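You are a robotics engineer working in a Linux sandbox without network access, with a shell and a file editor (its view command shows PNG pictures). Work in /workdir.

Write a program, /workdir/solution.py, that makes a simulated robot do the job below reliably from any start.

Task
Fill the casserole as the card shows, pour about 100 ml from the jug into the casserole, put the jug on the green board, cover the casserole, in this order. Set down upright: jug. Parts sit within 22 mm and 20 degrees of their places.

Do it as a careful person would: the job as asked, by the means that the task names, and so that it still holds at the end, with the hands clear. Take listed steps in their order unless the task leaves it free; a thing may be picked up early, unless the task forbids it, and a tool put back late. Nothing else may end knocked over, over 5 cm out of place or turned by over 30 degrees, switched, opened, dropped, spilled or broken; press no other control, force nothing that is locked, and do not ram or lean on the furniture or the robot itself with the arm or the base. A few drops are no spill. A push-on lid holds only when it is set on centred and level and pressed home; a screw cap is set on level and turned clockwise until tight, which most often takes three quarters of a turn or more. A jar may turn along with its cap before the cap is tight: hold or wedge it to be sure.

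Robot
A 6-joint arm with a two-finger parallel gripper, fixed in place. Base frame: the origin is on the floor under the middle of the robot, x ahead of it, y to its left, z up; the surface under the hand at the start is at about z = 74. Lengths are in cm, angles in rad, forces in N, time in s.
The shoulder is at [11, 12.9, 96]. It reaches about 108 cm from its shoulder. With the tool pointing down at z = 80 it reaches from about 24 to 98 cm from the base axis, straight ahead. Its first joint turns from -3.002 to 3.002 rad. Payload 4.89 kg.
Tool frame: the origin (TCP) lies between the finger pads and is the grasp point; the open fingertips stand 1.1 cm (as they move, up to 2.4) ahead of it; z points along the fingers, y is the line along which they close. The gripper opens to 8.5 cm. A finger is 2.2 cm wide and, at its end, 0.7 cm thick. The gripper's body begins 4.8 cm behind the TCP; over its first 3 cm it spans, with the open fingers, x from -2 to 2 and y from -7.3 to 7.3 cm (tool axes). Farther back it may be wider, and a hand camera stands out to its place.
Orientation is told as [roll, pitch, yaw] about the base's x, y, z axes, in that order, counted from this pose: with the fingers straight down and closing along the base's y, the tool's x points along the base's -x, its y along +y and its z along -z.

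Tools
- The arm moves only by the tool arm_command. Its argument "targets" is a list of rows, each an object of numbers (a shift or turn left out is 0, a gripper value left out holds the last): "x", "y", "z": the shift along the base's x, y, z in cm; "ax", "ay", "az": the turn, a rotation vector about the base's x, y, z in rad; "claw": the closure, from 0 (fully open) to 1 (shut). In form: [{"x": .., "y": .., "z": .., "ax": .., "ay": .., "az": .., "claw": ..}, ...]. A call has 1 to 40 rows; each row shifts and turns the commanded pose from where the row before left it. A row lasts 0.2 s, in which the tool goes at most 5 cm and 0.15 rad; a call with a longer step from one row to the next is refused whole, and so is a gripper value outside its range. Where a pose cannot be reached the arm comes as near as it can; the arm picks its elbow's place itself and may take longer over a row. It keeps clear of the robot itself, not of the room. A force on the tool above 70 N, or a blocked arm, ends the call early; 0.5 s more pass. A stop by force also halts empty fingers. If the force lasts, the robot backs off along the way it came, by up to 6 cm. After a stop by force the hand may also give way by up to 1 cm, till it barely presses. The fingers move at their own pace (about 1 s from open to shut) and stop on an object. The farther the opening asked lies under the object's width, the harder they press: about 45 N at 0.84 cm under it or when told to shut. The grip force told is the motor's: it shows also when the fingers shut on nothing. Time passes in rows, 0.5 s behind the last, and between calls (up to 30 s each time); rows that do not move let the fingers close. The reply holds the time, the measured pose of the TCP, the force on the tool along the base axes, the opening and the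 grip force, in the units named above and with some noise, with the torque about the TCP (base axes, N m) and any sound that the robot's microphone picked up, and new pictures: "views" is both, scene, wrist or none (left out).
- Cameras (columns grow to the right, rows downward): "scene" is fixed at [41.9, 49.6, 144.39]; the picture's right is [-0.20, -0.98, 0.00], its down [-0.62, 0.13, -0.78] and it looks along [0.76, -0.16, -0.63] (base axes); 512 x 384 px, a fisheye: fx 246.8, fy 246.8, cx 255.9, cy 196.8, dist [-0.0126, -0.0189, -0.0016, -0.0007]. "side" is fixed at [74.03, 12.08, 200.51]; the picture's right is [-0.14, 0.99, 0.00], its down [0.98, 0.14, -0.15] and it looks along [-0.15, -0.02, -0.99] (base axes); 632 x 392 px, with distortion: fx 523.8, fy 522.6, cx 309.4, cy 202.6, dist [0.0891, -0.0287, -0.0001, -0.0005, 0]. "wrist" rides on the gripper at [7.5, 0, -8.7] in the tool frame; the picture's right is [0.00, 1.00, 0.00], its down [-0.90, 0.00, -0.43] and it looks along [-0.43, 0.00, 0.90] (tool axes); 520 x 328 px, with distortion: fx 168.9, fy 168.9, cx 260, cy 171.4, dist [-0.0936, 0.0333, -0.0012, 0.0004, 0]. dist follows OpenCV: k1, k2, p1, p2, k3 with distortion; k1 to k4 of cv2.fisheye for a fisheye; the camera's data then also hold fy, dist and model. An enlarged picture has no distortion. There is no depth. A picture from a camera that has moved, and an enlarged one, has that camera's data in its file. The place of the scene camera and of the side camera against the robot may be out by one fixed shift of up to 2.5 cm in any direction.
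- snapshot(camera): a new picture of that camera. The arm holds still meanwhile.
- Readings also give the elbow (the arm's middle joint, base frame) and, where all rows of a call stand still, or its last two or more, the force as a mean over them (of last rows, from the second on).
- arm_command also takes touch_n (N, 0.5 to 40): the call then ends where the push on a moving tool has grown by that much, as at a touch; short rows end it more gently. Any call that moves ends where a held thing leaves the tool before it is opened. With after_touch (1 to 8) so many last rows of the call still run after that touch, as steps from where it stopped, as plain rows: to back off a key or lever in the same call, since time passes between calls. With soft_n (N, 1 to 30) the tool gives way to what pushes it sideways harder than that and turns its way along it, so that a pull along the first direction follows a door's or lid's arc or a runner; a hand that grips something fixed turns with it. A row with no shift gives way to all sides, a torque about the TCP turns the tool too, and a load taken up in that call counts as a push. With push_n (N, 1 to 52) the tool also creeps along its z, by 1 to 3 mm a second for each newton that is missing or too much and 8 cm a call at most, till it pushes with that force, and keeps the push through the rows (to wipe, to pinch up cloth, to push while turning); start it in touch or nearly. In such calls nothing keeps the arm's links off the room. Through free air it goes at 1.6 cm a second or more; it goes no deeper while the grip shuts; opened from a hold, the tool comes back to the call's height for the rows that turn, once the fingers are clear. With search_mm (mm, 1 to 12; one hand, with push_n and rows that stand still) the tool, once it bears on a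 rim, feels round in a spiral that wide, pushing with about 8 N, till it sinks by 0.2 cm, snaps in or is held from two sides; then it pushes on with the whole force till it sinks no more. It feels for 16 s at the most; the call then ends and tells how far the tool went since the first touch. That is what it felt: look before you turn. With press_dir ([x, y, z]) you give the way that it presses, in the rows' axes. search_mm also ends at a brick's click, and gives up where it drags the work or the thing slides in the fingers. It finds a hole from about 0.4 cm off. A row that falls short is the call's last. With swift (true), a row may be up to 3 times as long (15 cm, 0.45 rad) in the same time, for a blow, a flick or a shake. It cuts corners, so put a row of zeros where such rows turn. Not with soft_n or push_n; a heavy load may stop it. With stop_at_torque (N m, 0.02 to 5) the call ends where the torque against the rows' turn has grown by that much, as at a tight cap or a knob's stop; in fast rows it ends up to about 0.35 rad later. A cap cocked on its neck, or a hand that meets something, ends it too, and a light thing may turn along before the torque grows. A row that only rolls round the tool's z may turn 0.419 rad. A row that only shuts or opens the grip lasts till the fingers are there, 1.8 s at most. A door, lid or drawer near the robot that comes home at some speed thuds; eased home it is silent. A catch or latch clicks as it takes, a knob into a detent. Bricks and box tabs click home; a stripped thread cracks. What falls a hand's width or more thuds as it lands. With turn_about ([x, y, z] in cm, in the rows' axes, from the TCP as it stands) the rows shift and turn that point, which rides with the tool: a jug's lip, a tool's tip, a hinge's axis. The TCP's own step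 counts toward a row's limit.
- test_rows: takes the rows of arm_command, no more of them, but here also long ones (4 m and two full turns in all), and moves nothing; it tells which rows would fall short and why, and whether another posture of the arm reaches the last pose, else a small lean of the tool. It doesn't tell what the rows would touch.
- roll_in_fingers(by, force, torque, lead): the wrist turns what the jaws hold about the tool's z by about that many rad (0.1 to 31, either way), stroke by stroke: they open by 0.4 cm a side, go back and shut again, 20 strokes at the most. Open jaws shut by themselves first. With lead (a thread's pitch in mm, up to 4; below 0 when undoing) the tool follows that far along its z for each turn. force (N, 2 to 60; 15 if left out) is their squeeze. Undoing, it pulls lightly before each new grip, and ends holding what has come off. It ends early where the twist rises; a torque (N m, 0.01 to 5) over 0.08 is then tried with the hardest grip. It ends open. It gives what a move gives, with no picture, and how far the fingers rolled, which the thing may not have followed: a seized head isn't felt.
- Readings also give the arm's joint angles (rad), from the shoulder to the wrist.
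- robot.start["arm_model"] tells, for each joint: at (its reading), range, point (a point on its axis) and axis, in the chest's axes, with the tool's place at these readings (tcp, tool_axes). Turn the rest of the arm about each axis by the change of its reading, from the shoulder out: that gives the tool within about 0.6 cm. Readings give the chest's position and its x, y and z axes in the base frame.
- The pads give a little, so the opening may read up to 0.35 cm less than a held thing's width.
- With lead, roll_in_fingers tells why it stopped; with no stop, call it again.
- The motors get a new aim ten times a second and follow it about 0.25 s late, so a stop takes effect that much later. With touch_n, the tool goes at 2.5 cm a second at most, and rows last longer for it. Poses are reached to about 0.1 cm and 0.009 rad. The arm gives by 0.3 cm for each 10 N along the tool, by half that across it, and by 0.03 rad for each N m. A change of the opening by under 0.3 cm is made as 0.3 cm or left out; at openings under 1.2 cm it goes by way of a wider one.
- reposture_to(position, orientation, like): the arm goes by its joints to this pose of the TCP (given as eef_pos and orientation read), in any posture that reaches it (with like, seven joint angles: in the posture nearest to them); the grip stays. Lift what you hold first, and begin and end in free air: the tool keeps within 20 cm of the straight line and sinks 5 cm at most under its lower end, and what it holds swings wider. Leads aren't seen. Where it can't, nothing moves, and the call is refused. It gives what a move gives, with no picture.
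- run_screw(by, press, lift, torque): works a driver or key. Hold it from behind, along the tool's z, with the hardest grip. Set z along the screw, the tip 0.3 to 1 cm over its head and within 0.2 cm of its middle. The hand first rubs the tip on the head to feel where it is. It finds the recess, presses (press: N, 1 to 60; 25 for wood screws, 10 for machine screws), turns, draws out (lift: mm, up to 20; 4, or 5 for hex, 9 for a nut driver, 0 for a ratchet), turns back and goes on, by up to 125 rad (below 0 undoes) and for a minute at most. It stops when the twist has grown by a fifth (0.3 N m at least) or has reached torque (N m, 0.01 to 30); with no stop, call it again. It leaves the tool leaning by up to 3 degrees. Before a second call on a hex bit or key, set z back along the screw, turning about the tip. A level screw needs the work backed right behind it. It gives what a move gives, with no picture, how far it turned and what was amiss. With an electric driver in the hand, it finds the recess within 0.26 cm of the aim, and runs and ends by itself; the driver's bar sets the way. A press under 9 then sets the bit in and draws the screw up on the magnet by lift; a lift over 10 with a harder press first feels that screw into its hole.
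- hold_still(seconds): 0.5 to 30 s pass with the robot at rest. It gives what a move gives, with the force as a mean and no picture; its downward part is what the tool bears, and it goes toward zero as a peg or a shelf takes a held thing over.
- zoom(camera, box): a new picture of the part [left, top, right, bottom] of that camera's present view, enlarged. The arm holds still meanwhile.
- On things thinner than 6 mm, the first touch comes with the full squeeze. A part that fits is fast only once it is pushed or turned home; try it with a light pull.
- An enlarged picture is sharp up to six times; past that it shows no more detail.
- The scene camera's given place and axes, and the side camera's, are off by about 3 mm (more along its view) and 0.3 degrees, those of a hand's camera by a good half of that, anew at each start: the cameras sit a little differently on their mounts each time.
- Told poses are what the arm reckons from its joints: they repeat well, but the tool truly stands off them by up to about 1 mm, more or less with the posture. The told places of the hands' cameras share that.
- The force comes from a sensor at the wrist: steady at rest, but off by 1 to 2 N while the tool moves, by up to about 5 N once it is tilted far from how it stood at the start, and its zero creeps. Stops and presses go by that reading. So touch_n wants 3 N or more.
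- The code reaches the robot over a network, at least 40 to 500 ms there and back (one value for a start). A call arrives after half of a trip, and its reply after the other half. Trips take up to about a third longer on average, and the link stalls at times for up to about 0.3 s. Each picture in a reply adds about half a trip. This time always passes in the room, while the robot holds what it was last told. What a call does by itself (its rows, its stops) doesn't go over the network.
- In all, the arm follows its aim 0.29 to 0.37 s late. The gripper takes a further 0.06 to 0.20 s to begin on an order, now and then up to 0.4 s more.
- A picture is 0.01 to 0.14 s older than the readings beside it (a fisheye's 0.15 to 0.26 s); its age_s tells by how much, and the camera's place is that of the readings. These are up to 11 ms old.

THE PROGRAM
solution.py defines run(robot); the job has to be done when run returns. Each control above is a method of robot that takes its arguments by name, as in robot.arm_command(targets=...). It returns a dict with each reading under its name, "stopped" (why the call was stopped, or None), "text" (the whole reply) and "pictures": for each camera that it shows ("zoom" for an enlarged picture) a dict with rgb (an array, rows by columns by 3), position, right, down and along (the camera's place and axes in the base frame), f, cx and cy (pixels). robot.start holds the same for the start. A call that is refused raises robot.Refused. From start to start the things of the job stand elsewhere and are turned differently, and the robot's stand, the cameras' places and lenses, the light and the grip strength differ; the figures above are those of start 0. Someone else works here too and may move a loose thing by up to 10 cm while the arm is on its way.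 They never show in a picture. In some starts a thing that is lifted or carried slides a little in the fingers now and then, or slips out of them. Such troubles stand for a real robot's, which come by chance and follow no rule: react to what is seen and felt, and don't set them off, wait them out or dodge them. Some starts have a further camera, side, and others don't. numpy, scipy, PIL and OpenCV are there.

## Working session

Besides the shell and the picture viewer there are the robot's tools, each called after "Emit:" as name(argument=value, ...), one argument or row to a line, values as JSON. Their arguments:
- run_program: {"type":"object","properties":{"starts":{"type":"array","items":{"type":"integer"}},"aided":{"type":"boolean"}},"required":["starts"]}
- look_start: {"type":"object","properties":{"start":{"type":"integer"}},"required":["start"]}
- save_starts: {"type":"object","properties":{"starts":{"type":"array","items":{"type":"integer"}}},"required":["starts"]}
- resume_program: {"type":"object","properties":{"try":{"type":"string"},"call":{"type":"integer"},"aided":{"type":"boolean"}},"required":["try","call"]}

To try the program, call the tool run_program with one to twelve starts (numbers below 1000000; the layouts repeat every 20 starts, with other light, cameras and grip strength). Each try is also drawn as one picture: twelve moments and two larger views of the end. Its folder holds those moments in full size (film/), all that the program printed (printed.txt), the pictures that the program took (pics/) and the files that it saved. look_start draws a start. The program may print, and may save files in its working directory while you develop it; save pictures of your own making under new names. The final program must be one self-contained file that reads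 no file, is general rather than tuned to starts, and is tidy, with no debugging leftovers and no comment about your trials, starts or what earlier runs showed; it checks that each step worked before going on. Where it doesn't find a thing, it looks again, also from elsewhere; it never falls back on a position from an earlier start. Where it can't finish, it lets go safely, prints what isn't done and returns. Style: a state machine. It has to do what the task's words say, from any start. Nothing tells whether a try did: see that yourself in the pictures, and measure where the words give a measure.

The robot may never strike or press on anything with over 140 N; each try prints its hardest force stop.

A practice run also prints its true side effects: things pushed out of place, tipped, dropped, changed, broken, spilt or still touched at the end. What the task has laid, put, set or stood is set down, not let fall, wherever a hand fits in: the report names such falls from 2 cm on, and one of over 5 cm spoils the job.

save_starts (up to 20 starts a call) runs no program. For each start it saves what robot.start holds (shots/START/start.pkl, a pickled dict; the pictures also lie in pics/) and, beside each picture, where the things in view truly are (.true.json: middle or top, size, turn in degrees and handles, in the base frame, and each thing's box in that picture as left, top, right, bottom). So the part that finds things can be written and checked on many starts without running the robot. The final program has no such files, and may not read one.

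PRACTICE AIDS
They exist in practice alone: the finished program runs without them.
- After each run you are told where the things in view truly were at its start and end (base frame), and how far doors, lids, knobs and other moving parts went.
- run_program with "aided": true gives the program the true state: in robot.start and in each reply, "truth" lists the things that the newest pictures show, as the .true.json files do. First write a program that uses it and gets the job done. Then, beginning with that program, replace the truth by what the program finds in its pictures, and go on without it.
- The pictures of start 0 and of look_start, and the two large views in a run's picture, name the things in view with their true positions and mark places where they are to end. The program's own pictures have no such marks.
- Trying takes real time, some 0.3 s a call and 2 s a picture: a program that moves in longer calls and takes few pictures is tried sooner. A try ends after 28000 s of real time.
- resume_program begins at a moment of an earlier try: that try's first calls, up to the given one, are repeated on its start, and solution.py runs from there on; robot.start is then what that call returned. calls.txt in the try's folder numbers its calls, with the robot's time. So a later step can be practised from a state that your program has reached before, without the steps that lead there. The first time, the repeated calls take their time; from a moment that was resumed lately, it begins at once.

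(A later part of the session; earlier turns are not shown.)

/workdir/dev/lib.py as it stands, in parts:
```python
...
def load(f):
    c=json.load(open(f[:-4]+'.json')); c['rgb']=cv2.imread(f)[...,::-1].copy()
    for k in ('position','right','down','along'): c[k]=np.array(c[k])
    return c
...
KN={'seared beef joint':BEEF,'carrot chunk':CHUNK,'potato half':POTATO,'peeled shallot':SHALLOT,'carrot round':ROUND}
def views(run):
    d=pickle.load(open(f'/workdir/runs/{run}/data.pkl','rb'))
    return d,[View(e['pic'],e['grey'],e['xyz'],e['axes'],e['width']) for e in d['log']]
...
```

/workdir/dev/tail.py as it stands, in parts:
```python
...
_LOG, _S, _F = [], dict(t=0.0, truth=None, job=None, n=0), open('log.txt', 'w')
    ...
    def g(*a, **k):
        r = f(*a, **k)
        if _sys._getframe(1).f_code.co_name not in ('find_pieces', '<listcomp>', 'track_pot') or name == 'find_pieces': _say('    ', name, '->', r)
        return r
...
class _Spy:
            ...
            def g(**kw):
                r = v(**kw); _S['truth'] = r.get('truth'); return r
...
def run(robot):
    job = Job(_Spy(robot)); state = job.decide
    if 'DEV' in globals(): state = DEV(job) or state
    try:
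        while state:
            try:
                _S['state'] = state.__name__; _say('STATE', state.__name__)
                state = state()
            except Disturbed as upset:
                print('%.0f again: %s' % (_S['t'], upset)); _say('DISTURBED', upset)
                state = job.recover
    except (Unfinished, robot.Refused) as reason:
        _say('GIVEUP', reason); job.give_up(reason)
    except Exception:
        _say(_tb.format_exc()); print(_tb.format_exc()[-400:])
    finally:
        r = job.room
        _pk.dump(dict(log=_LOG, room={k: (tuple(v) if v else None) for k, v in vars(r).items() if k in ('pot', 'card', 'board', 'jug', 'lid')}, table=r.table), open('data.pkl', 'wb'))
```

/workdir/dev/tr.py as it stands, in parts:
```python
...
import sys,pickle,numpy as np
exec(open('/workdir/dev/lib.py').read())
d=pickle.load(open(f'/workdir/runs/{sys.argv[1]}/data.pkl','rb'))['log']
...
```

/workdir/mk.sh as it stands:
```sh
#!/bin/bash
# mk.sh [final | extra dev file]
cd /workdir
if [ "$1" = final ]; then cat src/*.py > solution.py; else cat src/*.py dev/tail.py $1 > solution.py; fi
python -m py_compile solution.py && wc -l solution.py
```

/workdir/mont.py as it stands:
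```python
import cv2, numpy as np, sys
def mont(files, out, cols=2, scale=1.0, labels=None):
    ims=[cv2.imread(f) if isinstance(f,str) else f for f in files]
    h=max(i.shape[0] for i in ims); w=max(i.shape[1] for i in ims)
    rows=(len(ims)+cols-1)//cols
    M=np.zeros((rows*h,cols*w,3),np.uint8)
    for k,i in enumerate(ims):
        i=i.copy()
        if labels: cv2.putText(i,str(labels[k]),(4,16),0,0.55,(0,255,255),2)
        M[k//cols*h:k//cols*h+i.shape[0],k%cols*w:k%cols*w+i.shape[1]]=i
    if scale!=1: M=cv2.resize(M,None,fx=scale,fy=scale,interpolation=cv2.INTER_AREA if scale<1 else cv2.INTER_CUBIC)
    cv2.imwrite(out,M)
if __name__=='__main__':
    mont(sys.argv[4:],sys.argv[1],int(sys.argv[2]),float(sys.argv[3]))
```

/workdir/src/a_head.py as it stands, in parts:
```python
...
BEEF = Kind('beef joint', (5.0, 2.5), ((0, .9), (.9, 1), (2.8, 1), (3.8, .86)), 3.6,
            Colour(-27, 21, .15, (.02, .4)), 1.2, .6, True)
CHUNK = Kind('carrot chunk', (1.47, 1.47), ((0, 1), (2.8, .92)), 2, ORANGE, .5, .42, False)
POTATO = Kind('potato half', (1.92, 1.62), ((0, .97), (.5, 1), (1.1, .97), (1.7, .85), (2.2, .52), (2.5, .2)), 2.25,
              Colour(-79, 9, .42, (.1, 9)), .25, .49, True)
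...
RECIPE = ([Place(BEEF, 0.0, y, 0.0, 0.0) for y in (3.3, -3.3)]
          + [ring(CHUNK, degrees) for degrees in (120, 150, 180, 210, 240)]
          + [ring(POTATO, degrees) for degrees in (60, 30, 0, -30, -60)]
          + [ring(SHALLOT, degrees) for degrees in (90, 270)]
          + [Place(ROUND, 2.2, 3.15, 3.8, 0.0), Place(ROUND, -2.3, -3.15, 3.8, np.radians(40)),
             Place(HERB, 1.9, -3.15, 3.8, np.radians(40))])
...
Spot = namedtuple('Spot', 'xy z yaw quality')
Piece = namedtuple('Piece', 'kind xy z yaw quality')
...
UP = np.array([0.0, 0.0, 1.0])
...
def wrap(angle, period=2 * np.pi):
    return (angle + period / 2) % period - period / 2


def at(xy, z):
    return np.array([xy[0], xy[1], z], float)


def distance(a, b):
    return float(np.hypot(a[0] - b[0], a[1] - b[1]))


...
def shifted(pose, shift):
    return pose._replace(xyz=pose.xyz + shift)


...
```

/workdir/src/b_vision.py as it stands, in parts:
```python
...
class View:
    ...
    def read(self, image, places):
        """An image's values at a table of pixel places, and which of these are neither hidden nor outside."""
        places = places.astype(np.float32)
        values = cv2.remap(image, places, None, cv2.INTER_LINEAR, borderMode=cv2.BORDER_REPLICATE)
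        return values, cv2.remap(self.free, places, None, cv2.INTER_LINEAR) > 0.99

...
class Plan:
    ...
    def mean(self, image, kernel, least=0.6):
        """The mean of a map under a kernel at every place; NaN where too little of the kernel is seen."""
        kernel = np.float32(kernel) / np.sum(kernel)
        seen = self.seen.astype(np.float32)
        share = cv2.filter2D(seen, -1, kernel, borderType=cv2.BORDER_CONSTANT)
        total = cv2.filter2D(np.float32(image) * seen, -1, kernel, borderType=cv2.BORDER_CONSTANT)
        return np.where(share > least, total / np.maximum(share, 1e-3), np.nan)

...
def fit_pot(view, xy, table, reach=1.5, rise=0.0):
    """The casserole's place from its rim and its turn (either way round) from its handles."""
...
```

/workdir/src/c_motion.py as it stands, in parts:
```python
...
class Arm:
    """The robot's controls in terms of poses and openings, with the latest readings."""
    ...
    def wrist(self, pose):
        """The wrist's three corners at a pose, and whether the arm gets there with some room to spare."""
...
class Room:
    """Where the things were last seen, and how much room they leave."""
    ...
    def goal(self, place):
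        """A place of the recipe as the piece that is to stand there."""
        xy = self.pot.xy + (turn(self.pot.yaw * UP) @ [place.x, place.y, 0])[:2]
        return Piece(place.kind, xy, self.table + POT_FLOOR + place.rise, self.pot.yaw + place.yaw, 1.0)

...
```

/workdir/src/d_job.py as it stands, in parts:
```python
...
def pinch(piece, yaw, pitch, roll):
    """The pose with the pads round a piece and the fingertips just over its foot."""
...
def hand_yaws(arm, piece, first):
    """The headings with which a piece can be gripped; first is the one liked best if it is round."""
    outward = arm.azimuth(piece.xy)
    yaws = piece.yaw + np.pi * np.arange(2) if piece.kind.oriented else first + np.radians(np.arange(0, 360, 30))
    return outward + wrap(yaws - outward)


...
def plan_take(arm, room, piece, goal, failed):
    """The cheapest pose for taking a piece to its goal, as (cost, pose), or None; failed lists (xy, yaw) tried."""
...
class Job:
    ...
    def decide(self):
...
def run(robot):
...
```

```bash
cd /workdir && cat > dev/an.py <<'E'
# an.py RUN : compact account of each try of a run
import sys,re
exec(open('/workdir/dev/lib.py').read())
for path_ in sorted(glob.glob(f'/workdir/runs/{sys.argv[1]}*'),key=lambda p:int(p.split('start')[-1])):
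    d=pickle.load(open(path_+'/data.pkl','rb')); L=d['log']; txt=open(path_+'/log.txt').read().split('\n')
    print('==',path_.split('/')[-1], 'end t', txt[-2][:7])
    seen=set()
    for i,e in enumerate(L):
        for t in e['truth'] or []:
            if t['tilt']>12 and distance(t['centre'],e['xyz'])+abs(t['centre'][2]+2-e['xyz'][2])>4:
                key=(t['name'],round(t['centre'][0]),round(t['centre'][1]))
                if key not in seen: seen.add(key); print('   tilted: pic',i,'t%.0f'%e['t'],t['name'],t['centre'],'tilt',t['tilt'],'yaw',t['yaw'])
    for k,l in enumerate(txt):
        if 'DISTURBED' in l or 'GIVEUP' in l or 'Traceback' in l:
            prev=next(x for x in txt[k::-1] if '  # ' in x); st=next(x for x in txt[k::-1] if 'STATE' in x).split()[-1]
            print('  ',l[:75].replace('DISTURBED','!'),'|',st,prev[10:75])
    T=[e['truth'] for e in L if e['truth'] and len(e['truth'])>=16]
    if T and d['room']['pot']:
        T=T[-1]; pot=T[0]; r=Room(); r.pot=Spot(np.array(pot['centre'][:2]),74,np.radians(pot['yaw']),1); worst=[0,0,0]
        for t in T[1:]:
            k=KN[t['name']]; g=min((r.goal(p) for p in RECIPE if p.kind is k),key=lambda g:distance(g.xy,t['centre']))
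            worst=np.maximum(worst,[distance(g.xy,t['centre']),abs(np.degrees(wrap(g.yaw-np.radians(t['yaw']),np.pi)))*k.oriented,t['tilt']])
        print('   worst piece: off %.1f cm, turn %.0f, tilt %.0f'%tuple(worst))
E
python dev/an.py 010
```

```text
== 010_start4 end t  560.2 
   tilted: pic 41 t296 potato half [32.9, -66.1, 76.0] tilt 180 yaw 58.0
   tilted: pic 44 t320 potato half [55.3, -55.6, 75.8] tilt 180 yaw 10.0
    130.5 ! the arm did not get there (stopped in row 5: the held thin | take_piece  [ 38.07 -77.39  87.92] y-67 p0 r0 w2.52/2.52 0.0N [ 0.2  0.1 -0.
    290.2 ! the arm did not get there (stopped in row 4: the held thin | place_piece  [ 37.42 -65.05  88.05] y-150 p0 r0 w2.77/2.75 0.0N [0.7 0.3 0.3]
    560.2 GIVEUP the lid is out of reach | take_lid  [ 90.97 -23.28  94.22] y-16 p0 r0 w8.51/8.51 0.1N [1.1 0.2 0.2] 
   worst piece: off 0.6 cm, turn 6, tilt 180
== 010_start5 end t  363.3 
    241.1 ! the fingers closed on no potato half | take_piece  [ 77.91 -30.77  77.34] y-51 p0 r0 w2.44/2.45 0.2N [-0.4  0.5  0.
    301.2 ! the fingers met something over the potato half | take_piece  [ 76.23 -35.49  78.01] y-12 p-0 r-0 w5.04/5.04 0.3N [0.  0.4 1.6
    315.7 ! the fingers met something over the potato half | take_piece  [ 76.28 -35.48  78.02] y-13 p-0 r-0 w5.04/5.04 0.2N [-0.1 -0.1  
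    329.4 ! the fingers met something over the potato half | take_piece  [ 76.24 -35.43  78.02] y-11 p-0 r-0 w5.04/5.04 0.1N [-0.3  0.2  
    343.6 ! the fingers met something over the potato half | take_piece  [ 76.26 -35.5   78.02] y-12 p-0 r0 w5.04/5.04 0.1N [-0.2  0.7  1
    358.0 ! the fingers met something over the potato half | take_piece  [ 76.31 -35.46  78.01] y-14 p-0 r-0 w5.04/5.04 0.5N [0.2 0.2 1.5
    363.3 GIVEUP could not take the potato half for place 12 | take_piece  [ 78.72 -29.19 106.84] y-22 p-3 r0 w8.52/8.52 0.0N [-0.6 -0.2 -0
   worst piece: off 45.7 cm, turn 82, tilt 0
== 010_start6 end t  649.7 
    131.2 ! the fingers closed on no carrot chunk | take_piece  [ 65.98 -18.85  77.69] y-17 p0 r-0 w2.21/2.22 0.1N [ 0.3 -0.4  0
   worst piece: off 0.4 cm, turn 3, tilt 0
== 010_start7 end t  585.2 
   worst piece: off 0.3 cm, turn 3, tilt 0
== 010_start8 end t  612.0 
   worst piece: off 0.8 cm, turn 5, tilt 0
== 010_start9 end t  584.6 
   worst piece: off 0.6 cm, turn 4, tilt 0
== 010_start10 end t  543.2 
   worst piece: off 0.3 cm, turn 5, tilt 0
== 010_start11 end t   80.7 
     80.7 GIVEUP could not find the beef joint for place 2 | search_piece  [ 46.61 -13.1  106.92] y-18 p-3 r0 w8.52/8.52 0.1N [0.9 0.6 0.2]
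   worst piece: off 49.1 cm, turn 72, tilt 0
```

```bash
cd /workdir && grep -v '  #' runs/010_start11/log.txt | cut -c1-200 | sed -n 16,50p; echo; grep -v '  #' runs/010_start4/log.txt | cut -c1-200 | tail -8; echo;  cut -c1-200 runs/010_start5/log.txt | awk '$1>228 && $1<302' | grep -v 'STATE decide\|STATE choose\|pic '| cut -c1-140
```

```text
  19.4      fit_pot -> [63.97 19.71] z74.04 y87 q1.00
  19.4 STATE decide
  19.4 STATE choose_piece
  19.4 STATE search_piece
  21.8    pic 6 lookouts
  21.8      find_board -> [ 54.08 -14.07] z74.84 y88 q0.54
  25.5    pic 7 survey_board
  25.5      find_board -> [ 49.46 -13.95] z74.84 y178 q0.94
  25.5      find_pieces -> [potato half[50.5  -4.65] z74.84 y122 q0.97, potato half[ 50.26 -11.1 ] z74.84 y29 q0.96, potato half[56.83 -4.86] z74.84 y14 q0.95, potato half[ 50.03 -17.55] z74.84 y86 q0
  25.5 STATE choose_piece
  25.5 STATE take_piece
  33.4    pic 8 take_piece
  33.4      find_pieces -> [beef joint[ 35.76 -20.79] z74.84 y93 q0.91]
  42.9 STATE place_piece
  46.6    pic 9 casserole_in_place
  46.6      track_pot -> [63.94 19.65] z74.04 y-93 q1.00
  55.2 STATE check_piece
  55.2    pic 10 check_piece
  55.2      find_pieces -> [beef joint[67.49 19.62] z74.57 y85 q0.76]
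  55.2 STATE decide
  55.2 STATE choose_piece
  55.2 STATE search_piece
  59.2    pic 11 survey_board
  59.2      find_board -> [ 49.45 -13.95] z74.84 y178 q0.94
  59.2      find_pieces -> [potato half[50.53 -4.63] z74.84 y123 q0.97, carrot round[43.78 -4.38] z74.84 y0 q0.97, potato half[ 50.3  -11.02] z74.84 y30 q0.93, potato half[56.85 -4.85] z74.84 y16 q0.9
  59.2 STATE choose_piece
  59.2 STATE search_piece
  64.8    pic 12 survey_board
  64.8      find_board -> [ 49.45 -13.96] z74.84 y178 q0.94
  64.8      find_pieces -> [carrot round[43.77 -4.39] z74.84 y0 q0.97, potato half[50.53 -4.68] z74.84 y125 q0.95, potato half[ 50.3  -11.11] z74.84 y29 q0.94, potato half[56.9  -4.86] z74.84 y16 q0.9
  64.8 STATE choose_piece
  64.8 STATE search_piece
  70.7    pic 13 survey_board
  70.7      find_board -> [ 49.46 -13.95] z74.84 y178 q0.94
  70.7      find_pieces -> [carrot round[43.74 -4.38] z74.84 y0 q0.97, potato half[50.54 -4.63] z74.84 y120 q0.96, potato half[ 50.29 -11.07] z74.84 y31 q0.94, potato half[56.86 -4.83] z74.84 y18 q0.9

 553.6      find_pieces -> []
 553.6    pic 78 check_jug
 553.6      fit_wine -> [ 26.83 -69.18] z74.87 yNone q0.58
 553.6 STATE decide
 553.6 STATE take_lid
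 560.2    pic 79 take_lid
 560.2      fit_lid -> [105.13 -27.03] z74.07 y0 q1.00
 560.2 GIVEUP the lid is out of reach

 228.9   # [71.25  0.96 77.12] y-63 p-0 r-0 w3.84/3.84 0.0N [ 0.  -0.2  0.7] 
 230.6   # [71.21  0.98 88.04] y-63 p-0 r-0 w3.84/3.84 0.2N [-0.4 -0.1 -0.4] 
 230.6 STATE check_piece
 230.6      find_pieces -> [potato half[71.15  0.88] z74.55 y120 q0.97]
 230.6 STATE take_piece
 234.1   # [ 77.87 -30.65  88.01] y-48 p-0 r0 w5.04/5.04 0.1N [-0.2  0.4 -0.2] 
 234.1      find_pieces -> [potato half[ 77.87 -30.75] z74.82 y-51 q1.00]
 236.4   # [ 77.89 -30.7   80.35] y-51 p0 r0 w5.04/5.04 0.0N [0.2 0.4 0.5] 
 238.4   # [ 77.87 -30.69  77.32] y-51 p0 r0 w5.04/5.04 0.0N [-0.5 -0.1  0.2] 
 239.9   # [ 77.91 -30.77  77.34] y-51 p0 r0 w2.72/2.75 0.1N [-0.4  0.6  0.5] 
 241.1   # [ 77.91 -30.77  77.34] y-51 p0 r0 w2.44/2.45 0.2N [-0.4  0.5  0.3] 
 241.1 DISTURBED the fingers closed on no potato half
 241.1 STATE recover
 242.6   # [ 77.91 -30.77  77.34] y-51 p0 r0 w3.24/3.24 0.1N [-0.5  0.6  0.4] 
 244.6   # [ 77.89 -30.78  88.06] y-51 p0 r0 w3.24/3.24 0.0N [ 0.   0.  -0.2] 
 244.6 STATE search_piece
 246.7   # [ 78.67 -29.03 106.85] y-22 p-3 r-0 w8.52/8.52 0.0N [-0.2 -0.1 -0.4] 
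 246.7      find_board -> [ 81.46 -30.28] z74.82 y105 q0.94
 246.7      find_pieces -> [potato half[ 70.01 -26.13] z74.82 y125 q0.98, potato half[ 71.66 -32.25] z74.82 y46 q0.98, carrot round[ 92.06 -
 246.7 STATE take_piece
 251.7   # [ 70.01 -26.12  87.95] y-54 p0 r0 w5.04/5.04 0.0N [0.1 0.  0.3] 
 251.7      find_pieces -> [potato half[ 70.04 -26.36] z74.82 y120 q1.00]
 254.0   # [ 70.01 -26.42  80.36] y-60 p-0 r0 w5.04/5.04 0.0N [-0.3 -0.1  0.5] 
 256.0   # [ 70.07 -26.31  77.39] y-60 p-0 r0 w5.04/5.04 0.2N [0.2 0.2 0.3] 
 257.6   # [ 70.07 -26.31  77.39] y-60 p-0 r0 w3.12/2.75 11.4N [-0.2  0.1  0.5] 
 259.3   # [ 70.   -26.37  88.  ] y-60 p0 r-0 w3.12/2.75 11.7N [-0.2 -0.3 -0.7] 
 259.3 STATE place_piece
 261.7   # [66.7   0.05 88.02] y-93 p0 r-0 w3.12/2.75 11.4N [ 0.  -0.4 -0.3] 
 261.7      track_pot -> [66.82  8.49] z74.02 y-93 q0.91
 263.4   # [66.77  0.08 79.26] y-93 p-0 r0 w3.12/2.75 11.5N [0.  0.  0.1] 
 266.1   # [66.76  0.06 77.13] y-93 p-0 r0 w3.12/2.75 12.0N [0.1 0.1 1.4] stopped in row 11: the force on the tool changed by as much as was
 267.7   # [66.75  0.06 77.13] y-93 p-0 r0 w3.84/3.84 0.0N [0.  0.  0.6] 
 269.5   # [66.74  0.01 88.02] y-93 p-0 r-0 w3.84/3.84 0.1N [-0.1  0.1 -0.8] 
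 269.5 STATE check_piece
 269.5      find_pieces -> [potato half[66.65  0.12] z74.55 y85 q0.95]
 269.5 STATE take_piece
 275.0   # [ 71.61 -32.28  88.05] y46 p-0 r0 w5.04/5.04 0.1N [-0.2  0.4  0.1] 
 275.0      find_pieces -> [potato half[ 71.74 -31.93] z74.82 y51 q1.00]
 277.4   # [ 71.77 -31.94  80.31] y51 p0 r0 w5.04/5.04 0.1N [-0.3  0.   0.5] 
 279.4   # [ 71.7  -31.98  77.38] y51 p0 r0 w5.04/5.04 0.1N [-0.4 -0.2  0.5] 
 281.0   # [ 71.7  -31.98  77.38] y51 p0 r0 w3.16/2.75 11.4N [-0.2  0.   0.5] 
 282.7   # [ 71.77 -31.93  88.07] y51 p-0 r0 w3.16/2.75 10.9N [-0.1  0.2 -0.5] 
 282.7 STATE place_piece
 285.5   # [62.27  1.46 88.03] y57 p0 r0 w3.16/2.75 10.8N [-0.1 -0.3 -0.2] 
 285.5      track_pot -> [67.19  9.05] z74.02 y-93 q1.00
 287.2   # [62.41  1.43 79.23] y57 p-0 r-0 w3.16/2.75 11.1N [-0.2 -0.1  0.6] 
 290.0   # [62.36  1.42 77.15] y57 p-0 r-0 w3.16/2.75 11.0N [-0.1  0.1  1.1] stopped in row 11: the force on the tool changed by as much as 
 291.3   # [62.36  1.41 77.15] y57 p0 r0 w3.84/3.86 0.1N [-0.1  0.   0.5] 
 293.1   # [62.3   1.5  88.04] y57 p-0 r-0 w3.84/3.86 0.1N [-0.1  0.1 -0.6] 
 293.1 STATE check_piece
 293.1      find_pieces -> [potato half[62.42  1.74] z74.55 y145 q0.81]
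 293.1 STATE take_piece
 296.7   # [ 75.98 -35.6   88.04] y-0 p-0 r0 w5.04/5.04 0.1N [-0.4  0.5  0. ] 
 296.7      find_pieces -> [potato half[ 76.25 -35.48] z74.82 y169 q0.99]
 299.2   # [ 76.22 -35.49  80.33] y-12 p-0 r-0 w5.04/5.04 0.1N [-0.3  0.1  0.6] 
 301.2   # [ 76.23 -35.49  78.01] y-12 p-0 r-0 w5.04/5.04 0.3N [0.  0.4 1.6] stopped in row 6: the force on the tool changed by as much as w
 301.2 DISTURBED the fingers met something over the potato half
 301.2 STATE recover
```

```bash
cd /workdir && cat >> dev/lib.py <<'E'
class FakeRobot:
    def __init__(s,n): s.start=pickle.load(open(f'/workdir/shots/{n%20}/start.pkl','rb'))
def mkroom(run):
    d=pickle.load(open(f'/workdir/runs/{run}/data.pkl','rb')); r=Room(); r.table=d['table']
    for k,v in d['room'].items(): setattr(r,k,Spot(*v) if v else None)
    return Arm(FakeRobot(int(run.split('start')[-1]))),r
E
cat > dev/t15.py <<'E'
exec(open('dev/lib.py').read())
arm,room=mkroom('010_start11'); room.filled=RECIPE[:1]
p=Piece(BEEF,np.array([36.1,-7.5]),74.8,np.radians(86),1)
for yaw in hand_yaws(arm,p,0):
    t=pinch(p,yaw,0,0); w,ok=arm.wrist(t); print(np.degrees(yaw),ok,w,np.linalg.norm(w[2]-arm.base),arm.wrist(shifted(t,11*UP))[1],np.linalg.norm(arm.wrist(shifted(t,11*UP))[0][2]-arm.base))
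print(plan_take(arm,room,p,room.goal(RECIPE[1]),[]))
print(arm.base,arm.stretch,arm.offset,arm.link,arm.length,arm.twist_limit)
print(FakeRobot(11).start['arm_model'])
E
python dev/t15.py; grep -n 'find_pieces' runs/010_start11/log.txt | sed -n 4p | grep -o 'beef[^q]*q....' ; grep 'lid' runs/010_start4/log.txt | head; grep -h 'fit_lid' runs/01*/log.txt runs/009*/log.txt | cut -c1-70
cat > dev/x_firm.py <<'E'
def DEV(job):
    g=job.arm.grip
    def grip(w):
        if _S['state']=='take_piece' and job.chosen.kind in (CHUNK,POTATO): w=min(w,2*job.chosen.kind.half[1]-0.95)
        g(w)
    job.arm.grip=grip
    m=job.missing
    d=job.decide
    job.decide=lambda: None if len(job.room.filled)>=12 else d()
    job.decide.__name__='decide'
E
./mk.sh dev/x_firm.py
```

```text
86.0 False [[ 36.1   -7.5  102.28]
 [ 28.39  -1.13 102.28]
 [ 19.86 -11.46 102.28]] 19.059718128282608 True 24.955854396583167
-94.00000000000006 False [[ 36.1   -7.5  102.28]
 [ 28.39  -1.13 102.28]
 [ 19.86 -11.46 102.28]] 19.059718128282608 True 24.955854396583167
None
[ 5.99  0.   95.98] 81.69944904730926 13.40229 9.996784999999997 24.20901493797162 2.97433
{'at': [-0.51819, -0.02007, 0.0, 1.58999, 1.56992, 1.56975, -0.51958], 'range': [[-2.96706, 2.96706], [-1.65806, 1.95477], [0.0, 0.0], [0.03491, 2.86234], [-1.15192, 4.76475], [-2.96706, 2.96706], [-3.05433, 3.05433]], 'point': [[6.0, 0.0, 0.0], [12.83, 11.99, 0.0], [12.83, 11.99, 0.0], [5.6, 1.03, 42.49], [39.66, -18.38, 42.53], [45.95, -7.35, 42.53], [54.64, -12.29, 32.53]], 'axis': [[0.0, 0.0, 1.0], [0.4953, 0.8687, 0.0], [0.0, 0.0, 0.0], [0.4953, 0.8687, 0.0], [-0.4953, -0.8687, 0.0], [-0.8687, 0.4953, 0.0001], [0.0005, 0.001, -1.0]], 'slides': [False, False, False, False, False, False, False], 'tcp': [54.65, -12.28, 18.32], 'tool_axes': [[-1.0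, -0.0014, -0.0005], [-0.0014, 1.0, 0.001], [0.0005, 0.001, -1.0]]}
beef joint[36.13 -7.29] z74.84 y86 q0.89
 459.9 STATE search_jug_and_lid
 464.8      spot_lid -> [[104.87 -27.03]]
 464.8    pic 66 search_jug_and_lid
 464.8      fit_lid -> [104.91 -27.18] z74.07 y0 q1.00
 464.8    pic 67 search_jug_and_lid
 553.6 STATE take_lid
 560.2    pic 79 take_lid
 560.2      fit_lid -> [105.13 -27.03] z74.07 y0 q1.00
 560.2 GIVEUP the lid is out of reach
 444.9      fit_lid -> [70.41 53.58] z74.01 y0 q0.99
 517.2      fit_lid -> [70.47 53.67] z74.01 y0 q1.00
 518.9      fit_lid -> [70.47 53.67] z74.01 y0 q1.00
 532.8      fit_lid -> [64.15 14.24] z90.91 y0 q0.84
 543.2      fit_lid -> [64.21 13.83] z81.91 y0 q0.98
 464.8      fit_lid -> [104.91 -27.18] z74.07 y0 q1.00
 560.2      fit_lid -> [105.13 -27.03] z74.07 y0 q1.00
 538.1      fit_lid -> [79.23 52.84] z74.06 y0 q1.00
 619.6      fit_lid -> [79.32 52.84] z74.06 y0 q1.00
 621.8      fit_lid -> [79.32 52.84] z74.06 y0 q1.00
 637.2      fit_lid -> [70.4  15.17] z90.96 y0 q0.94
 649.7      fit_lid -> [70.05 15.47] z81.96 y0 q0.99
 480.3      fit_lid -> [75.   54.29] z74.01 y0 q0.99
 556.8      fit_lid -> [75.09 54.38] z74.01 y0 q1.00
 558.8      fit_lid -> [75.09 54.38] z74.01 y0 q1.00
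 573.4      fit_lid -> [69.63 15.15] z90.91 y0 q0.84
 585.2      fit_lid -> [69.59 15.01] z81.91 y0 q0.98
 460.3      fit_lid -> [ 98.26 -25.48] z74.04 y0 q1.00
 559.9      fit_lid -> [ 98.11 -25.48] z74.04 y0 q1.00
 561.9      fit_lid -> [ 97.96 -25.48] z74.04 y0 q0.99
 576.6      fit_lid -> [ 62.34 -51.85] z90.94 y0 q0.80
 587.5      fit_lid -> [ 62.46 -50.05] z81.94 y0 q0.95
 589.5      fit_lid -> [ 62.58 -50.46] z81.94 y0 q0.94
 591.2      fit_lid -> [ 62.69 -50.41] z81.94 y0 q0.93
 601.1      fit_lid -> [ 62.12 -50.4 ] z90.94 y0 q0.83
 612.0      fit_lid -> [ 62.52 -51.06] z81.94 y0 q0.96
 480.2      fit_lid -> [ 86.26 -11.01] z74.01 y0 q1.00
 556.0      fit_lid -> [ 86.41 -10.86] z74.01 y0 q1.00
 558.0      fit_lid -> [ 86.41 -10.86] z74.01 y0 q1.00
 572.6      fit_lid -> [ 61.24 -43.39] z90.91 y0 q0.84
 584.6      fit_lid -> [ 61.4  -43.03] z81.91 y0 q0.98
 456.2      fit_lid -> [58.1  56.15] z74.10 y0 q0.99
 532.5      fit_lid -> [58.16 56.06] z74.10 y0 q1.00
 534.3      fit_lid -> [58.16 56.06] z74.10 y0 q1.00
 548.7      fit_lid -> [62.16 13.24] z91.00 y0 q0.80
 559.6      fit_lid -> [61.85 14.06] z82.00 y0 q0.91
1505 solution.py
```

Emit:
run_program(
  starts=[4],
  aided=true,
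)

```text
start 4: the program ran to its end; ended at 304 s after 173 calls; force stops 0; side effects: none; picture: runs/011_start4/film.png
truly, at the start (base frame, cm): casserole middle [63.5, -53.6, 78.3], turned -138.0 degrees; seared beef joint middle [13.4, -63.2, 76.7], turned 44.0 degrees; seared beef joint middle [23.3, -54.8, 76.7], turned 38.0 degrees; carrot chunk middle [28.4, -85.6, 76.2], turned 97.0 degrees; carrot chunk middle [33.2, -81.4, 76.2], turned 44.0 degrees; carrot chunk middle [38.1, -77.3, 76.2], turned -176.0 degrees; carrot chunk middle [43.0, -73.2, 76.2], turned 93.0 degrees; carrot chunk middle [24.3, -80.8, 76.2], turned 86.0 degrees; potato half middle [20.2, -76.0, 76.0], turned 132.0 degrees; potato half middle [25.1, -71.8, 76.0], turned -138.0 degrees; potato half middle [29.9, -67.7, 76.0], turned 156.0 degrees; potato half middle [34.8, -63.6, 76.0], turned 76.0 degrees; potato half middle [38.9, -68.4, 76.0], turned 147.0 degrees; peeled shallot middle [29.2, -76.6, 76.4], turned 47.0 degrees; peeled shallot middle [34.0, -72.5, 76.4], turned 128.0 degrees; carrot round middle [15.9, -70.9, 75.4], turned 154.0 degrees
truly, at the end (base frame, cm): casserole middle [63.5, -53.6, 78.3], turned -138.0 degrees; seared beef joint middle [65.9, -56.2, 76.4], turned 42.0 degrees; seared beef joint middle [61.3, -51.3, 76.4], turned 43.0 degrees; carrot chunk middle [71.8, -56.4, 75.9], turned 155.0 degrees; carrot chunk middle [72.1, -51.8, 75.9], turned 128.0 degrees; carrot chunk middle [66.2, -45.2, 75.9], turned 144.0 degrees; carrot chunk middle [61.4, -44.9, 75.9], turned 78.0 degrees; carrot chunk middle [70.2, -47.6, 75.9], turned 26.0 degrees; potato half middle [61.0, -62.2, 75.8], turned 74.0 degrees; potato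 half middle [57.1, -59.9, 75.8], turned -136.0 degrees; potato half middle [54.6, -55.9, 75.8], turned -171.0 degrees; potato half middle [54.8, -51.0, 75.8], turned 157.0 degrees; potato half middle [65.5, -62.3, 75.8], turned 104.0 degrees; peeled shallot middle [29.2, -76.6, 76.4], turned 47.0 degrees; peeled shallot middle [34.0, -72.5, 76.4], turned 128.0 degrees; carrot round middle [15.9, -70.9, 75.4], turned 154.0 degrees
```

```bash
cd /workdir && for r in 010_start4 011_start4; do echo $r; grep 'force on the tool changed' runs/$r/log.txt | cut -c1-75 | sed -n 2,14p; done; sed -n 1,5p runs/010_start4/calls.txt | cut -c1-300
```

```text
010_start4
  45.9   # [ 65.76 -56.13  77.99] y-138 p-0 r0 w4.76/4.40 13.7N [ 0.1  0.2 
  68.4   # [ 61.3  -51.28  77.94] y-137 p-0 r0 w4.76/4.40 13.8N [0.9 0.2 0.
  91.5   # [ 71.94 -56.44  77.48] y-18 p-0 r-0 w2.83/2.52 9.3N [0.4 0.  0.8
 115.4   # [ 72.26 -51.86  77.47] y12 p-0 r-0 w2.91/2.52 14.5N [0.7 0.2 1. 
 158.0   # [ 70.01 -47.73  77.4 ] y-138 p-0 r-0 w2.83/2.52 8.7N [0.5 0.3 0.
 180.9   # [ 66.2  -45.21  77.56] y-107 p0 r-0 w2.91/2.52 13.7N [0.5 0.4 0.
 202.7   # [ 61.54 -45.05  77.42] y-77 p-0 r0 w2.88/2.52 10.1N [0.2 0.3 0.6
 224.8   # [ 65.4  -62.47  77.15] y-78 p0 r0 w3.11/2.75 10.8N [0.6 0.8 0.6]
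 247.7   # [ 60.81 -62.26  77.15] y-108 p-0 r0 w3.11/2.75 11.4N [0.7 0.4 0.
 270.7   # [ 56.94 -59.79  77.19] y43 p-0 r0 w3.11/2.75 10.9N [0.5 0.3 0.8]
 317.0   # [ 54.83 -55.7   77.18] y-167 p0 r0 w3.11/2.75 10.7N [0.7 0.3 0.9
 340.5   # [ 55.04 -51.09  77.16] y-18 p-0 r0 w3.11/2.75 10.9N [0.5 0.3 0.6
 363.0   # [ 69.46 -60.33  77.49] y-47 p-0 r-0 w2.91/2.63 6.9N [1.4 0.2 0.8
011_start4
  45.2   # [ 65.62 -56.21  77.88] y-137 p-0 r0 w4.76/4.40 14.2N [ 0.9  0.3 
  67.8   # [ 61.3  -51.37  77.99] y-138 p-0 r0 w4.76/4.40 14.2N [ 0.7 -0.3 
  91.9   # [ 71.96 -56.44  77.5 ] y-18 p-0 r0 w2.83/1.99 29.6N [0.6 0.3 1.2
 115.2   # [ 72.13 -51.8   77.44] y13 p-0 r0 w2.91/1.99 29.9N [ 0.6 -0.2  1
 139.4   # [ 70.12 -47.71  77.44] y-138 p-0 r0 w2.83/1.99 32.9N [ 0.5 -0.2 
 162.9   # [ 66.17 -45.31  77.53] y-107 p0 r-0 w2.91/1.99 36.8N [0.  0.8 1.
 185.7   # [ 61.47 -45.07  77.51] y-78 p0 r0 w2.88/1.99 33.8N [0.3 0.3 0.6]
 207.0   # [ 65.44 -62.43  77.16] y-78 p0 r0 w3.11/2.29 29.2N [0.7 0.3 0.5]
 230.1   # [ 60.76 -62.21  77.2 ] y-107 p-0 r-0 w3.11/2.29 29.5N [0.9 0.9 0
 252.6   # [ 56.93 -59.78  77.18] y-138 p-0 r0 w3.11/2.29 29.3N [0.8 0.7 0.
 276.5   # [ 54.78 -55.7   77.11] y12 p-0 r0 w3.11/2.29 29.6N [1.  0.2 0.7]
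 300.6   # [ 55.04 -51.06  77.16] y-17 p0 r0 w3.11/2.29 29.7N [0.5 0.  0.1]
1 1.1 s arm_command
2 1.2 s snapshot
3 1.7 s zoom
4 4.1 s arm_command
5 4.2 s zoom
```

Emit:
run_program(
  starts=[3],
  aided=true,
)

```text
start 3: the program ran to its end; ended at 336 s after 183 calls; force stops 0; side effects: none; picture: runs/012_start3/film.png
truly, at the start (base frame, cm): casserole middle [68.6, 18.2, 78.3], turned -92.0 degrees; seared beef joint middle [40.9, -22.3, 76.7], turned 82.0 degrees; seared beef joint middle [43.3, -9.6, 76.7], turned 77.0 degrees; carrot chunk middle [66.6, -30.3, 76.2], turned 136.0 degrees; carrot chunk middle [67.8, -24.1, 76.2], turned 83.0 degrees; carrot chunk middle [68.9, -17.8, 76.2], turned -137.0 degrees; carrot chunk middle [70.1, -11.5, 76.2], turned 132.0 degrees; carrot chunk middle [60.4, -29.2, 76.2], turned 125.0 degrees; potato half middle [54.2, -28.0, 76.0], turned 171.0 degrees; potato half middle [55.4, -21.7, 76.0], turned -99.0 degrees; potato half middle [56.6, -15.4, 76.0], turned -165.0 degrees; potato half middle [57.8, -9.1, 76.0], turned 115.0 degrees; potato half middle [63.9, -10.3, 76.0], turned -174.0 degrees; peeled shallot middle [61.6, -22.9, 76.4], turned 86.0 degrees; peeled shallot middle [62.8, -16.6, 76.4], turned 167.0 degrees; carrot round middle [47.6, -26.8, 75.4], turned -167.0 degrees
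truly, at the end (base frame, cm): casserole middle [68.6, 18.2, 78.3], turned -92.0 degrees; seared beef joint middle [71.7, 18.4, 76.4], turned 87.0 degrees; seared beef joint middle [65.1, 18.1, 76.4], turned 87.0 degrees; carrot chunk middle [76.0, 22.4, 75.9], turned -168.0 degrees; carrot chunk middle [73.1, 25.8, 75.9], turned 162.0 degrees; carrot chunk middle [68.7, 27.0, 75.9], turned -34.0 degrees; carrot chunk middle [64.1, 26.2, 75.9], turned 81.0 degrees; carrot chunk middle [60.8, 22.9, 75.9], turned 121.0 degrees; potato half middle [72.7, 10.7, 75.8], turned 111.0 degrees; potato half middle [60.5, 14.0, 75.8], turned 31.0 degrees; potato half middle [68.2, 9.1, 75.8], turned -95.0 degrees; potato half middle [63.8, 10.4, 75.8], turned -125.0 degrees; potato half middle [76.0, 13.8, 75.8], turned 149.0 degrees; peeled shallot middle [61.6, -22.9, 76.4], turned 86.0 degrees; peeled shallot middle [62.8, -16.6, 76.4], turned 167.0 degrees; carrot round middle [47.6, -26.8, 75.4], turned -167.0 degrees
204 again: the arm did not get there (stopped in row 5: the held thing left the tool; the commanded pose is now the measured one)
```

```bash
cd /workdir && python dev/an.py 012; cut -c1-130 runs/012_start3/log.txt | awk '$1>196 && $1<216' | grep -v 'STATE decide\|STATE choose\|pic ' ; for r in 009_start1 010_start4 010_start6 010_start7 010_start8 010_start9 010_start10; do echo $r $(grep wine_level runs/$r/log.txt | sed 's/.*-> //' | tr '\n' ' '); done; awk '/STATE take_jug/{f=1} f' runs/010_start8/log.txt | grep -v 'STATE decide\|pic ' | cut -c1-120
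```

```text
== 012_start3 end t  335.6 
    204.2 ! the arm did not get there (stopped in row 5: the held thin | take_piece  [ 64.09 -10.26  88.06] y5 p0 r0 w2.28/2.29 0.0N [-0.2  0.5 -0.1]
   worst piece: off 49.0 cm, turn 7, tilt 0
 198.3   # [ 64.19 -10.22  80.39] y5 p-0 r-0 w5.04/5.04 0.0N [0.8 0.1 0.9] 
 200.4   # [ 64.13 -10.27  77.31] y5 p0 r0 w5.04/5.04 0.0N [0.1 0.5 0.8] 
 202.8   # [ 64.06 -10.34  77.33] y5 p0 r0 w3.12/2.29 25.4N [-0.1  0.9  0.9] 
 204.2   # [ 64.09 -10.26  88.06] y5 p0 r0 w2.28/2.29 0.0N [-0.2  0.5 -0.1] stopped in row 5: the held thing left the tool; the co
 204.2 DISTURBED the arm did not get there (stopped in row 5: the held thing left the tool; the commanded pose is now the measured
 204.2 STATE recover
 205.6   # [ 64.07 -10.25  88.04] y5 p0 r0 w3.08/3.08 0.0N [-0.1  0.4  0.1] 
 206.7   # [ 64.07 -10.25  88.04] y5 p0 r0 w3.08/3.08 0.0N [-0.1  0.5  0.4] 
 206.7 STATE search_piece
 209.0   # [ 52.64 -17.12 106.87] y-20 p-3 r-0 w8.52/8.52 0.1N [0.3 0.2 0.2] 
 209.0      find_board -> [ 55.39 -18.08] z74.83 y169 q0.93
 209.0      find_pieces -> [potato half[57.91 -9.  ] z74.83 y112 q0.95, carrot round[51.19 -7.78] z74.83 y0 q0.95, potato half[ 56
 209.0 STATE take_piece
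 215.9   # [69.04 -9.25 88.  ] y26 p-0 r0 w5.04/5.04 0.1N [0.4 0.4 0.4] 
 215.9      find_pieces -> [potato half[68.79 -9.38] z74.83 y19 q1.00]
009_start1 [73.98, 121.69] [95.84, 122.44] [81.35, 2.23] [84.63, 26.71]
010_start4 [74.31, 117.98] [95.98, 117.24] [81.28, 25.97] [95.94, 27.46] [81.41, 11.87] [84.61, 14.10]
010_start6 [73.94, 120.95] [95.88, 118.73] [81.35, 23.75] [84.60, 25.23]
010_start7 [74.13, 118.73] [96.00, 108.34] [81.36, 16.32] [84.47, 20.78]
010_start8 [74.52, 117.24] [96.50, 116.50] [81.56, 23.75] [96.73, 24.49] [81.24, 14.10] [84.66, 14.84]
010_start9 [73.93, 120.95] [95.97, 118.73] [81.22, 20.78] [84.67, 22.26]
010_start10 [73.93, 120.21] [95.79, 119.47] [81.26, 23.00] [84.71, 23.00]
 455.1 STATE take_jug
 455.1 STATE search_jug_and_lid
 460.3   # [ 67.63 -34.47 115.17] y-29 p-0 r0 w8.51/8.51 0.1N [-0.6 -0.3 -0.7] 
 460.3      spot_lid -> [[ 98.04 -25.48]]
 460.3      fit_lid -> [ 98.26 -25.48] z74.04 y0 q1.00
 460.3      spot_jug -> [[ 63.74 -20.78]]
 460.3      fit_wine -> [ 63.98 -20.2 ] z74.04 yNone q0.93
 460.3 STATE take_jug
 464.4   # [ 69.18 -22.    90.84] y-19 p-11 r-0 w8.51/8.51 0.0N [-0.4 -0.7 -1.3] 
 464.4      fit_jug -> [ 63.64 -21.26] z74.04 y51 q1.00
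 464.4      fit_jug -> [ 63.64 -21.26] z74.04 y51 q1.00
 469.3   # [ 67.63 -16.24  87.94] y-129 p45 r0 w8.51/8.51 0.1N [-0.3  1.7 -2.6] 
 470.5   # [ 67.64 -16.31  86.09] y-129 p45 r0 w8.51/8.51 0.0N [-0.6  1.7 -2.5] 
 470.5      fit_wine -> [ 62.93 -21.43] z74.04 yNone q0.99
 470.5      wine_level -> [74.52, 117.24]
 475.5   # [ 63.7  -21.28  79.56] y-129 p45 r-0 w8.51/8.51 0.0N [-0.5  2.2 -2.7] 
 477.5   # [ 63.7  -21.27  79.59] y-129 p45 r-0 w5.31/4.30 40.4N [-0.7  2.5 -1.6] 
 480.1   # [ 63.59 -21.18  90.27] y-129 p45 r-0 w5.31/4.30 40.3N [ 0.3  1.3 -4.5] 
 480.1 STATE pour
 484.5   # [ 69.9  -44.13 101.6 ] y-137 p45 r0 w5.31/4.30 40.7N [-0.3  2.1 -5.7] 
 484.5      track_pot -> [ 61.89 -50.66] z74.04 y-137 q1.00
 484.5      wine_level -> [96.50, 116.50]
 489.1   # [ 61.15 -52.17  86.34] y-137 p45 r0 w5.31/4.30 40.6N [-0.9  1.2 -5.4] 
 497.9   # [ 62.76 -50.75  85.99] y-137 p-18 r-0 w5.31/4.30 40.0N [-0.6 -1.5 -3.3] 
 503.3   # [ 62.39 -51.03  85.65] y-137 p-36 r-0 w5.31/4.30 39.5N [-1.1 -1.9 -3.5] 
 508.5   # [ 61.27 -52.13  86.32] y-137 p45 r0 w5.31/4.30 39.4N [-0.7  1.3 -3.4] 
 508.5      wine_level -> [81.56, 23.75]
 508.5 STATE pour
 513.1   # [ 69.81 -44.03 101.47] y-137 p45 r0 w5.31/4.30 39.8N [-1.2  1.5 -4.2] 
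 513.1      track_pot -> [ 61.99 -50.76] z74.04 y-137 q1.00
 513.1      wine_level -> [96.73, 24.49]
 517.6   # [ 61.24 -52.17  86.08] y-137 p45 r-0 w5.31/4.30 39.3N [-0.4  1.6 -4. ] 
 526.4   # [ 62.51 -50.82  85.81] y-137 p-39 r0 w5.31/4.30 39.4N [-0.4 -2.7 -4.2] 
 527.8   # [ 62.51 -50.82  85.81] y-137 p-39 r0 w5.31/4.30 39.5N [-0.3 -2.6 -4.5] 
 533.2   # [ 61.29 -52.18  85.96] y-137 p45 r0 w5.31/4.30 39.4N [-0.7  1.2 -4. ] 
 533.2      wine_level -> [81.24, 14.10]
 533.2 STATE put_jug
 540.0   # [ 23.48 -68.47  89.44] y-135 p45 r-0 w5.31/4.30 40.6N [-0.5  1.9 -3.9] 
 540.0      wine_level -> [84.66, 14.84]
 542.7   # [ 23.48 -68.63  81.99] y-135 p45 r0 w5.31/4.30 39.7N [-1.   1.5 -4.3] 
 545.5   # [ 23.45 -68.61  80.45] y-135 p45 r0 w5.31/4.30 40.3N [-0.4  1.8 -2.5] stopped in row 10: the force on the too
 547.1   # [ 23.45 -68.61  80.45] y-135 p45 r0 w8.51/8.51 0.1N [-0.6  1.8 -2.5] 
 549.1   # [ 27.97 -63.98  86.88] y-135 p45 r0 w8.51/8.51 0.1N [-0.5  1.2 -2.6] 
 549.1 STATE check_jug
 552.5   # [ 22.82 -65.69 106.85] y-76 p-3 r-0 w8.51/8.51 0.0N [-0.6 -0.6 -0.5] 
 552.5      find_board -> [ 23.48 -68.54] z74.84 y72 q0.94
 552.5      find_pieces -> []
 552.5      fit_wine -> [ 23.12 -69.84] z74.84 yNone q0.61
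 552.5 STATE take_lid
 559.9   # [ 91.05 -23.37  94.07] y-15 p-0 r0 w8.51/8.51 0.0N [-0.7 -0.5 -0.5] 
 559.9      fit_lid -> [ 98.11 -25.48] z74.04 y0 q1.00
 561.9   # [ 97.83 -25.44  86.23] y-15 p16 r-0 w6.53/6.50 0.0N [-0.7 -0.3 -0.3] 
 561.9      fit_lid -> [ 97.96 -25.48] z74.04 y0 q0.99
 563.7   # [ 97.87 -25.35  82.71] y-15 p16 r-0 w6.53/6.50 0.0N [-0.2 -0.5 -0.7] 
 565.9   # [ 97.72 -25.45  80.16] y-15 p16 r0 w6.53/6.50 0.1N [-0.7 -0.6 -0.7] 
 567.9   # [ 97.7  -25.46  80.19] y-15 p16 r0 w3.97/2.80 42.7N [-0.9 -0.4 -0.3] 
 570.7   # [ 97.88 -25.39  91.67] y-15 p17 r-0 w3.97/2.80 42.5N [-0.2 -0.8 -7.1] 
 570.7 STATE cover
 576.6   # [ 62.25 -50.74  97.15] y-42 p16 r0 w3.97/2.80 43.2N [ 0.2 -0.2 -6.9] 
 576.6      track_pot -> [ 62.36 -50.91] z74.04 y-137 q0.95
 576.6      fit_lid -> [ 62.34 -51.85] z90.94 y0 q0.80
 579.4   # [ 62.36 -49.74  90.07] y-42 p16 r0 w3.97/2.80 43.1N [-0.6 -0.4 -6.4] 
 582.2   # [ 62.32 -49.7   88.74] y-42 p16 r0 w3.97/2.80 42.7N [-0.3 -0.2 -5.2] stopped in row 10: the force on the tool
 584.0   # [ 62.33 -49.69  88.74] y-42 p16 r-0 w6.46/6.50 0.2N [ 0.1 -0.4 -0.2] 
 585.6   # [ 62.28 -49.85  94.11] y-42 p16 r0 w6.46/6.50 0.1N [-0.5 -0.6 -0.7] 
 585.6 STATE check_lid
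 587.5   # [ 62.19 -50.45 105.18] y-42 p-0 r-0 w8.51/8.51 0.1N [-0.2 -0.5 -0.8] 
 587.5      fit_lid -> [ 62.46 -50.05] z81.94 y0 q0.95
 587.5 STATE take_lid
 589.5   # [ 65.11 -53.24 102.06] y-42 p-0 r0 w8.51/8.51 0.1N [-0.5 -0.1 -0.6] 
 589.5      fit_lid -> [ 62.58 -50.46] z81.94 y0 q0.94
 591.2   # [ 62.54 -50.4   94.2 ] y-42 p0 r-0 w6.53/6.50 0.0N [-0.2 -0.3 -0.3] 
 591.2      fit_lid -> [ 62.69 -50.41] z81.94 y0 q0.93
 593.0   # [ 62.62 -50.5   90.66] y-42 p-0 r0 w6.53/6.50 0.1N [-0.5 -0.4 -0.6] 
 595.3   # [ 62.59 -50.4   88.15] y-42 p-0 r-0 w6.53/6.50 0.1N [-0.4 -0.5 -0.4] 
 597.1   # [ 62.68 -50.33  88.14] y-42 p0 r-0 w3.97/2.80 42.1N [ 2.9  1.4 -0.6] 
 598.9   # [ 62.44 -50.58  91.72] y-42 p0 r-0 w3.97/2.80 42.4N [-0.3 -0.6 -7.2] 
 598.9 STATE cover
 601.1   # [ 62.54 -50.84  97.18] y-42 p0 r-0 w3.97/2.80 42.8N [-0.4 -0.2 -7.1] 
 601.1      track_pot -> [ 62.43 -50.91] z74.04 y-137 q0.91
 601.1      fit_lid -> [ 62.12 -50.4 ] z90.94 y0 q0.83
 604.0   # [ 62.8  -51.44  90.18] y-42 p-0 r0 w3.97/2.80 42.6N [-0.4 -0.4 -6.6] 
 606.7   # [ 62.81 -51.37  88.53] y-42 p0 r0 w3.97/2.80 42.6N [-0.4 -0.2 -6.9] stopped in row 10: the force on the tool 
 608.5   # [ 62.77 -51.49  88.64] y-42 p-0 r0 w6.56/6.50 0.0N [-0.2 -0.4 -0.7] 
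 610.1   # [ 62.81 -51.35  94.13] y-42 p-0 r0 w6.56/6.50 0.1N [-0.2 -0.1 -0.9] 
 610.1 STATE check_lid
 612.0   # [ 62.22 -50.54 105.22] y-42 p-0 r-0 w8.51/8.51 0.0N [-0.2 -0.3 -1. ] 
 612.0      fit_lid -> [ 62.52 -51.06] z81.94 y0 q0.96
 612.0 STATE finish
```

```bash
cd /workdir && cat > dev/t16.py <<'E'
exec(open('dev/lib.py').read())
for run in ['009_start1','009_start3']+['010_start%d'%k for k in (4,5,6,7,8,9,10)]:
    d,vs=views(run); L=d['log']; c=np.array(L[0]['truth'][0]['centre'] if L[0]['truth'] and L[0]['truth'][0]['name']=='casserole' else L[3]['truth'][0]['centre']); c[2]=74
    out={}
    for by in ('casserole_in_place','measure_casserole','look_into_casserole','pour'):
        for i,e in enumerate(L):
            if e['by']!=by: continue
            f=fit_pot(vs[i],c,74,1.0,1.0); f=fit_pot(vs[i],f.xy,f.z,.3,.3)
            if f.quality>.8: out.setdefault(by,[]).append(e['axes'].T@(at(f.xy,f.z)-c))
    print(run,*['| %s n%d %s sd %s'%(k[:4],len(v),np.mean(v,0),np.std(v,0)) if len(v)>2 else '| %s %s'%(k[:4],np.mean(v,0)) for k,v in out.items()])
E
python dev/t16.py
```

```text
009_start1 | cass n18 [ 0.21 -0.03 -0.3 ] sd [0.06 0.03 0.06] | meas [ 0.32 -0.03 -0.25] | look [ 0.26  0.01 -0.29] | pour [ 0.26 -0.1   0.24]
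009_start3 | cass n14 [ 0.06 -0.01 -0.44] sd [0.09 0.04 0.04] | meas n3 [ 0.12 -0.07 -0.43] sd [0.07 0.02 0.02] | look n19 [ 0.09 -0.01 -0.46] sd [0.07 0.06 0.03]
010_start4 | cass n18 [-0.07 -0.06 -0.06] sd [0.05 0.04 0.06] | meas [-0.08 -0.11 -0.04] | look [-0.13 -0.08 -0.07] | pour [ 0.08 -0.08  0.46]
010_start5 | cass n12 [-0.12 -0.   -0.24] sd [0.07 0.1  0.06] | meas [ 0.   -0.   -0.25]
010_start6 | cass n18 [ 0.13 -0.1   0.02] sd [0.09 0.05 0.05] | meas [ 0.19 -0.16  0.05] | look [ 0.12 -0.07  0.02] | pour [ 0.18 -0.    0.53]
010_start7 | cass n18 [0.05 0.09 0.12] sd [0.08 0.04 0.06] | meas [0.12 0.03 0.13] | look [0.06 0.12 0.11] | pour [0.04 0.1  0.22]
010_start8 | cass n18 [-0.26 -0.22 -0.2 ] sd [0.06 0.03 0.07] | meas [-0.31 -0.19 -0.12] | look [-0.29 -0.19 -0.14] | pour [-0.27 -0.2   0.33]
010_start9 | cass n18 [ 0.01 -0.23  0.01] sd [0.06 0.02 0.05] | meas [ 0.04 -0.35  0.  ] | look [ 0.01 -0.21  0.1 ] | pour [ 0.24 -0.24  0.61]
010_start10 | cass n18 [ 0.16 -0.12  0.08] sd [0.08 0.12 0.04] | meas [ 0.27 -0.06  0.15] | look [ 0.26 -0.09  0.14] | pour [ 0.15 -0.26  0.63]
```

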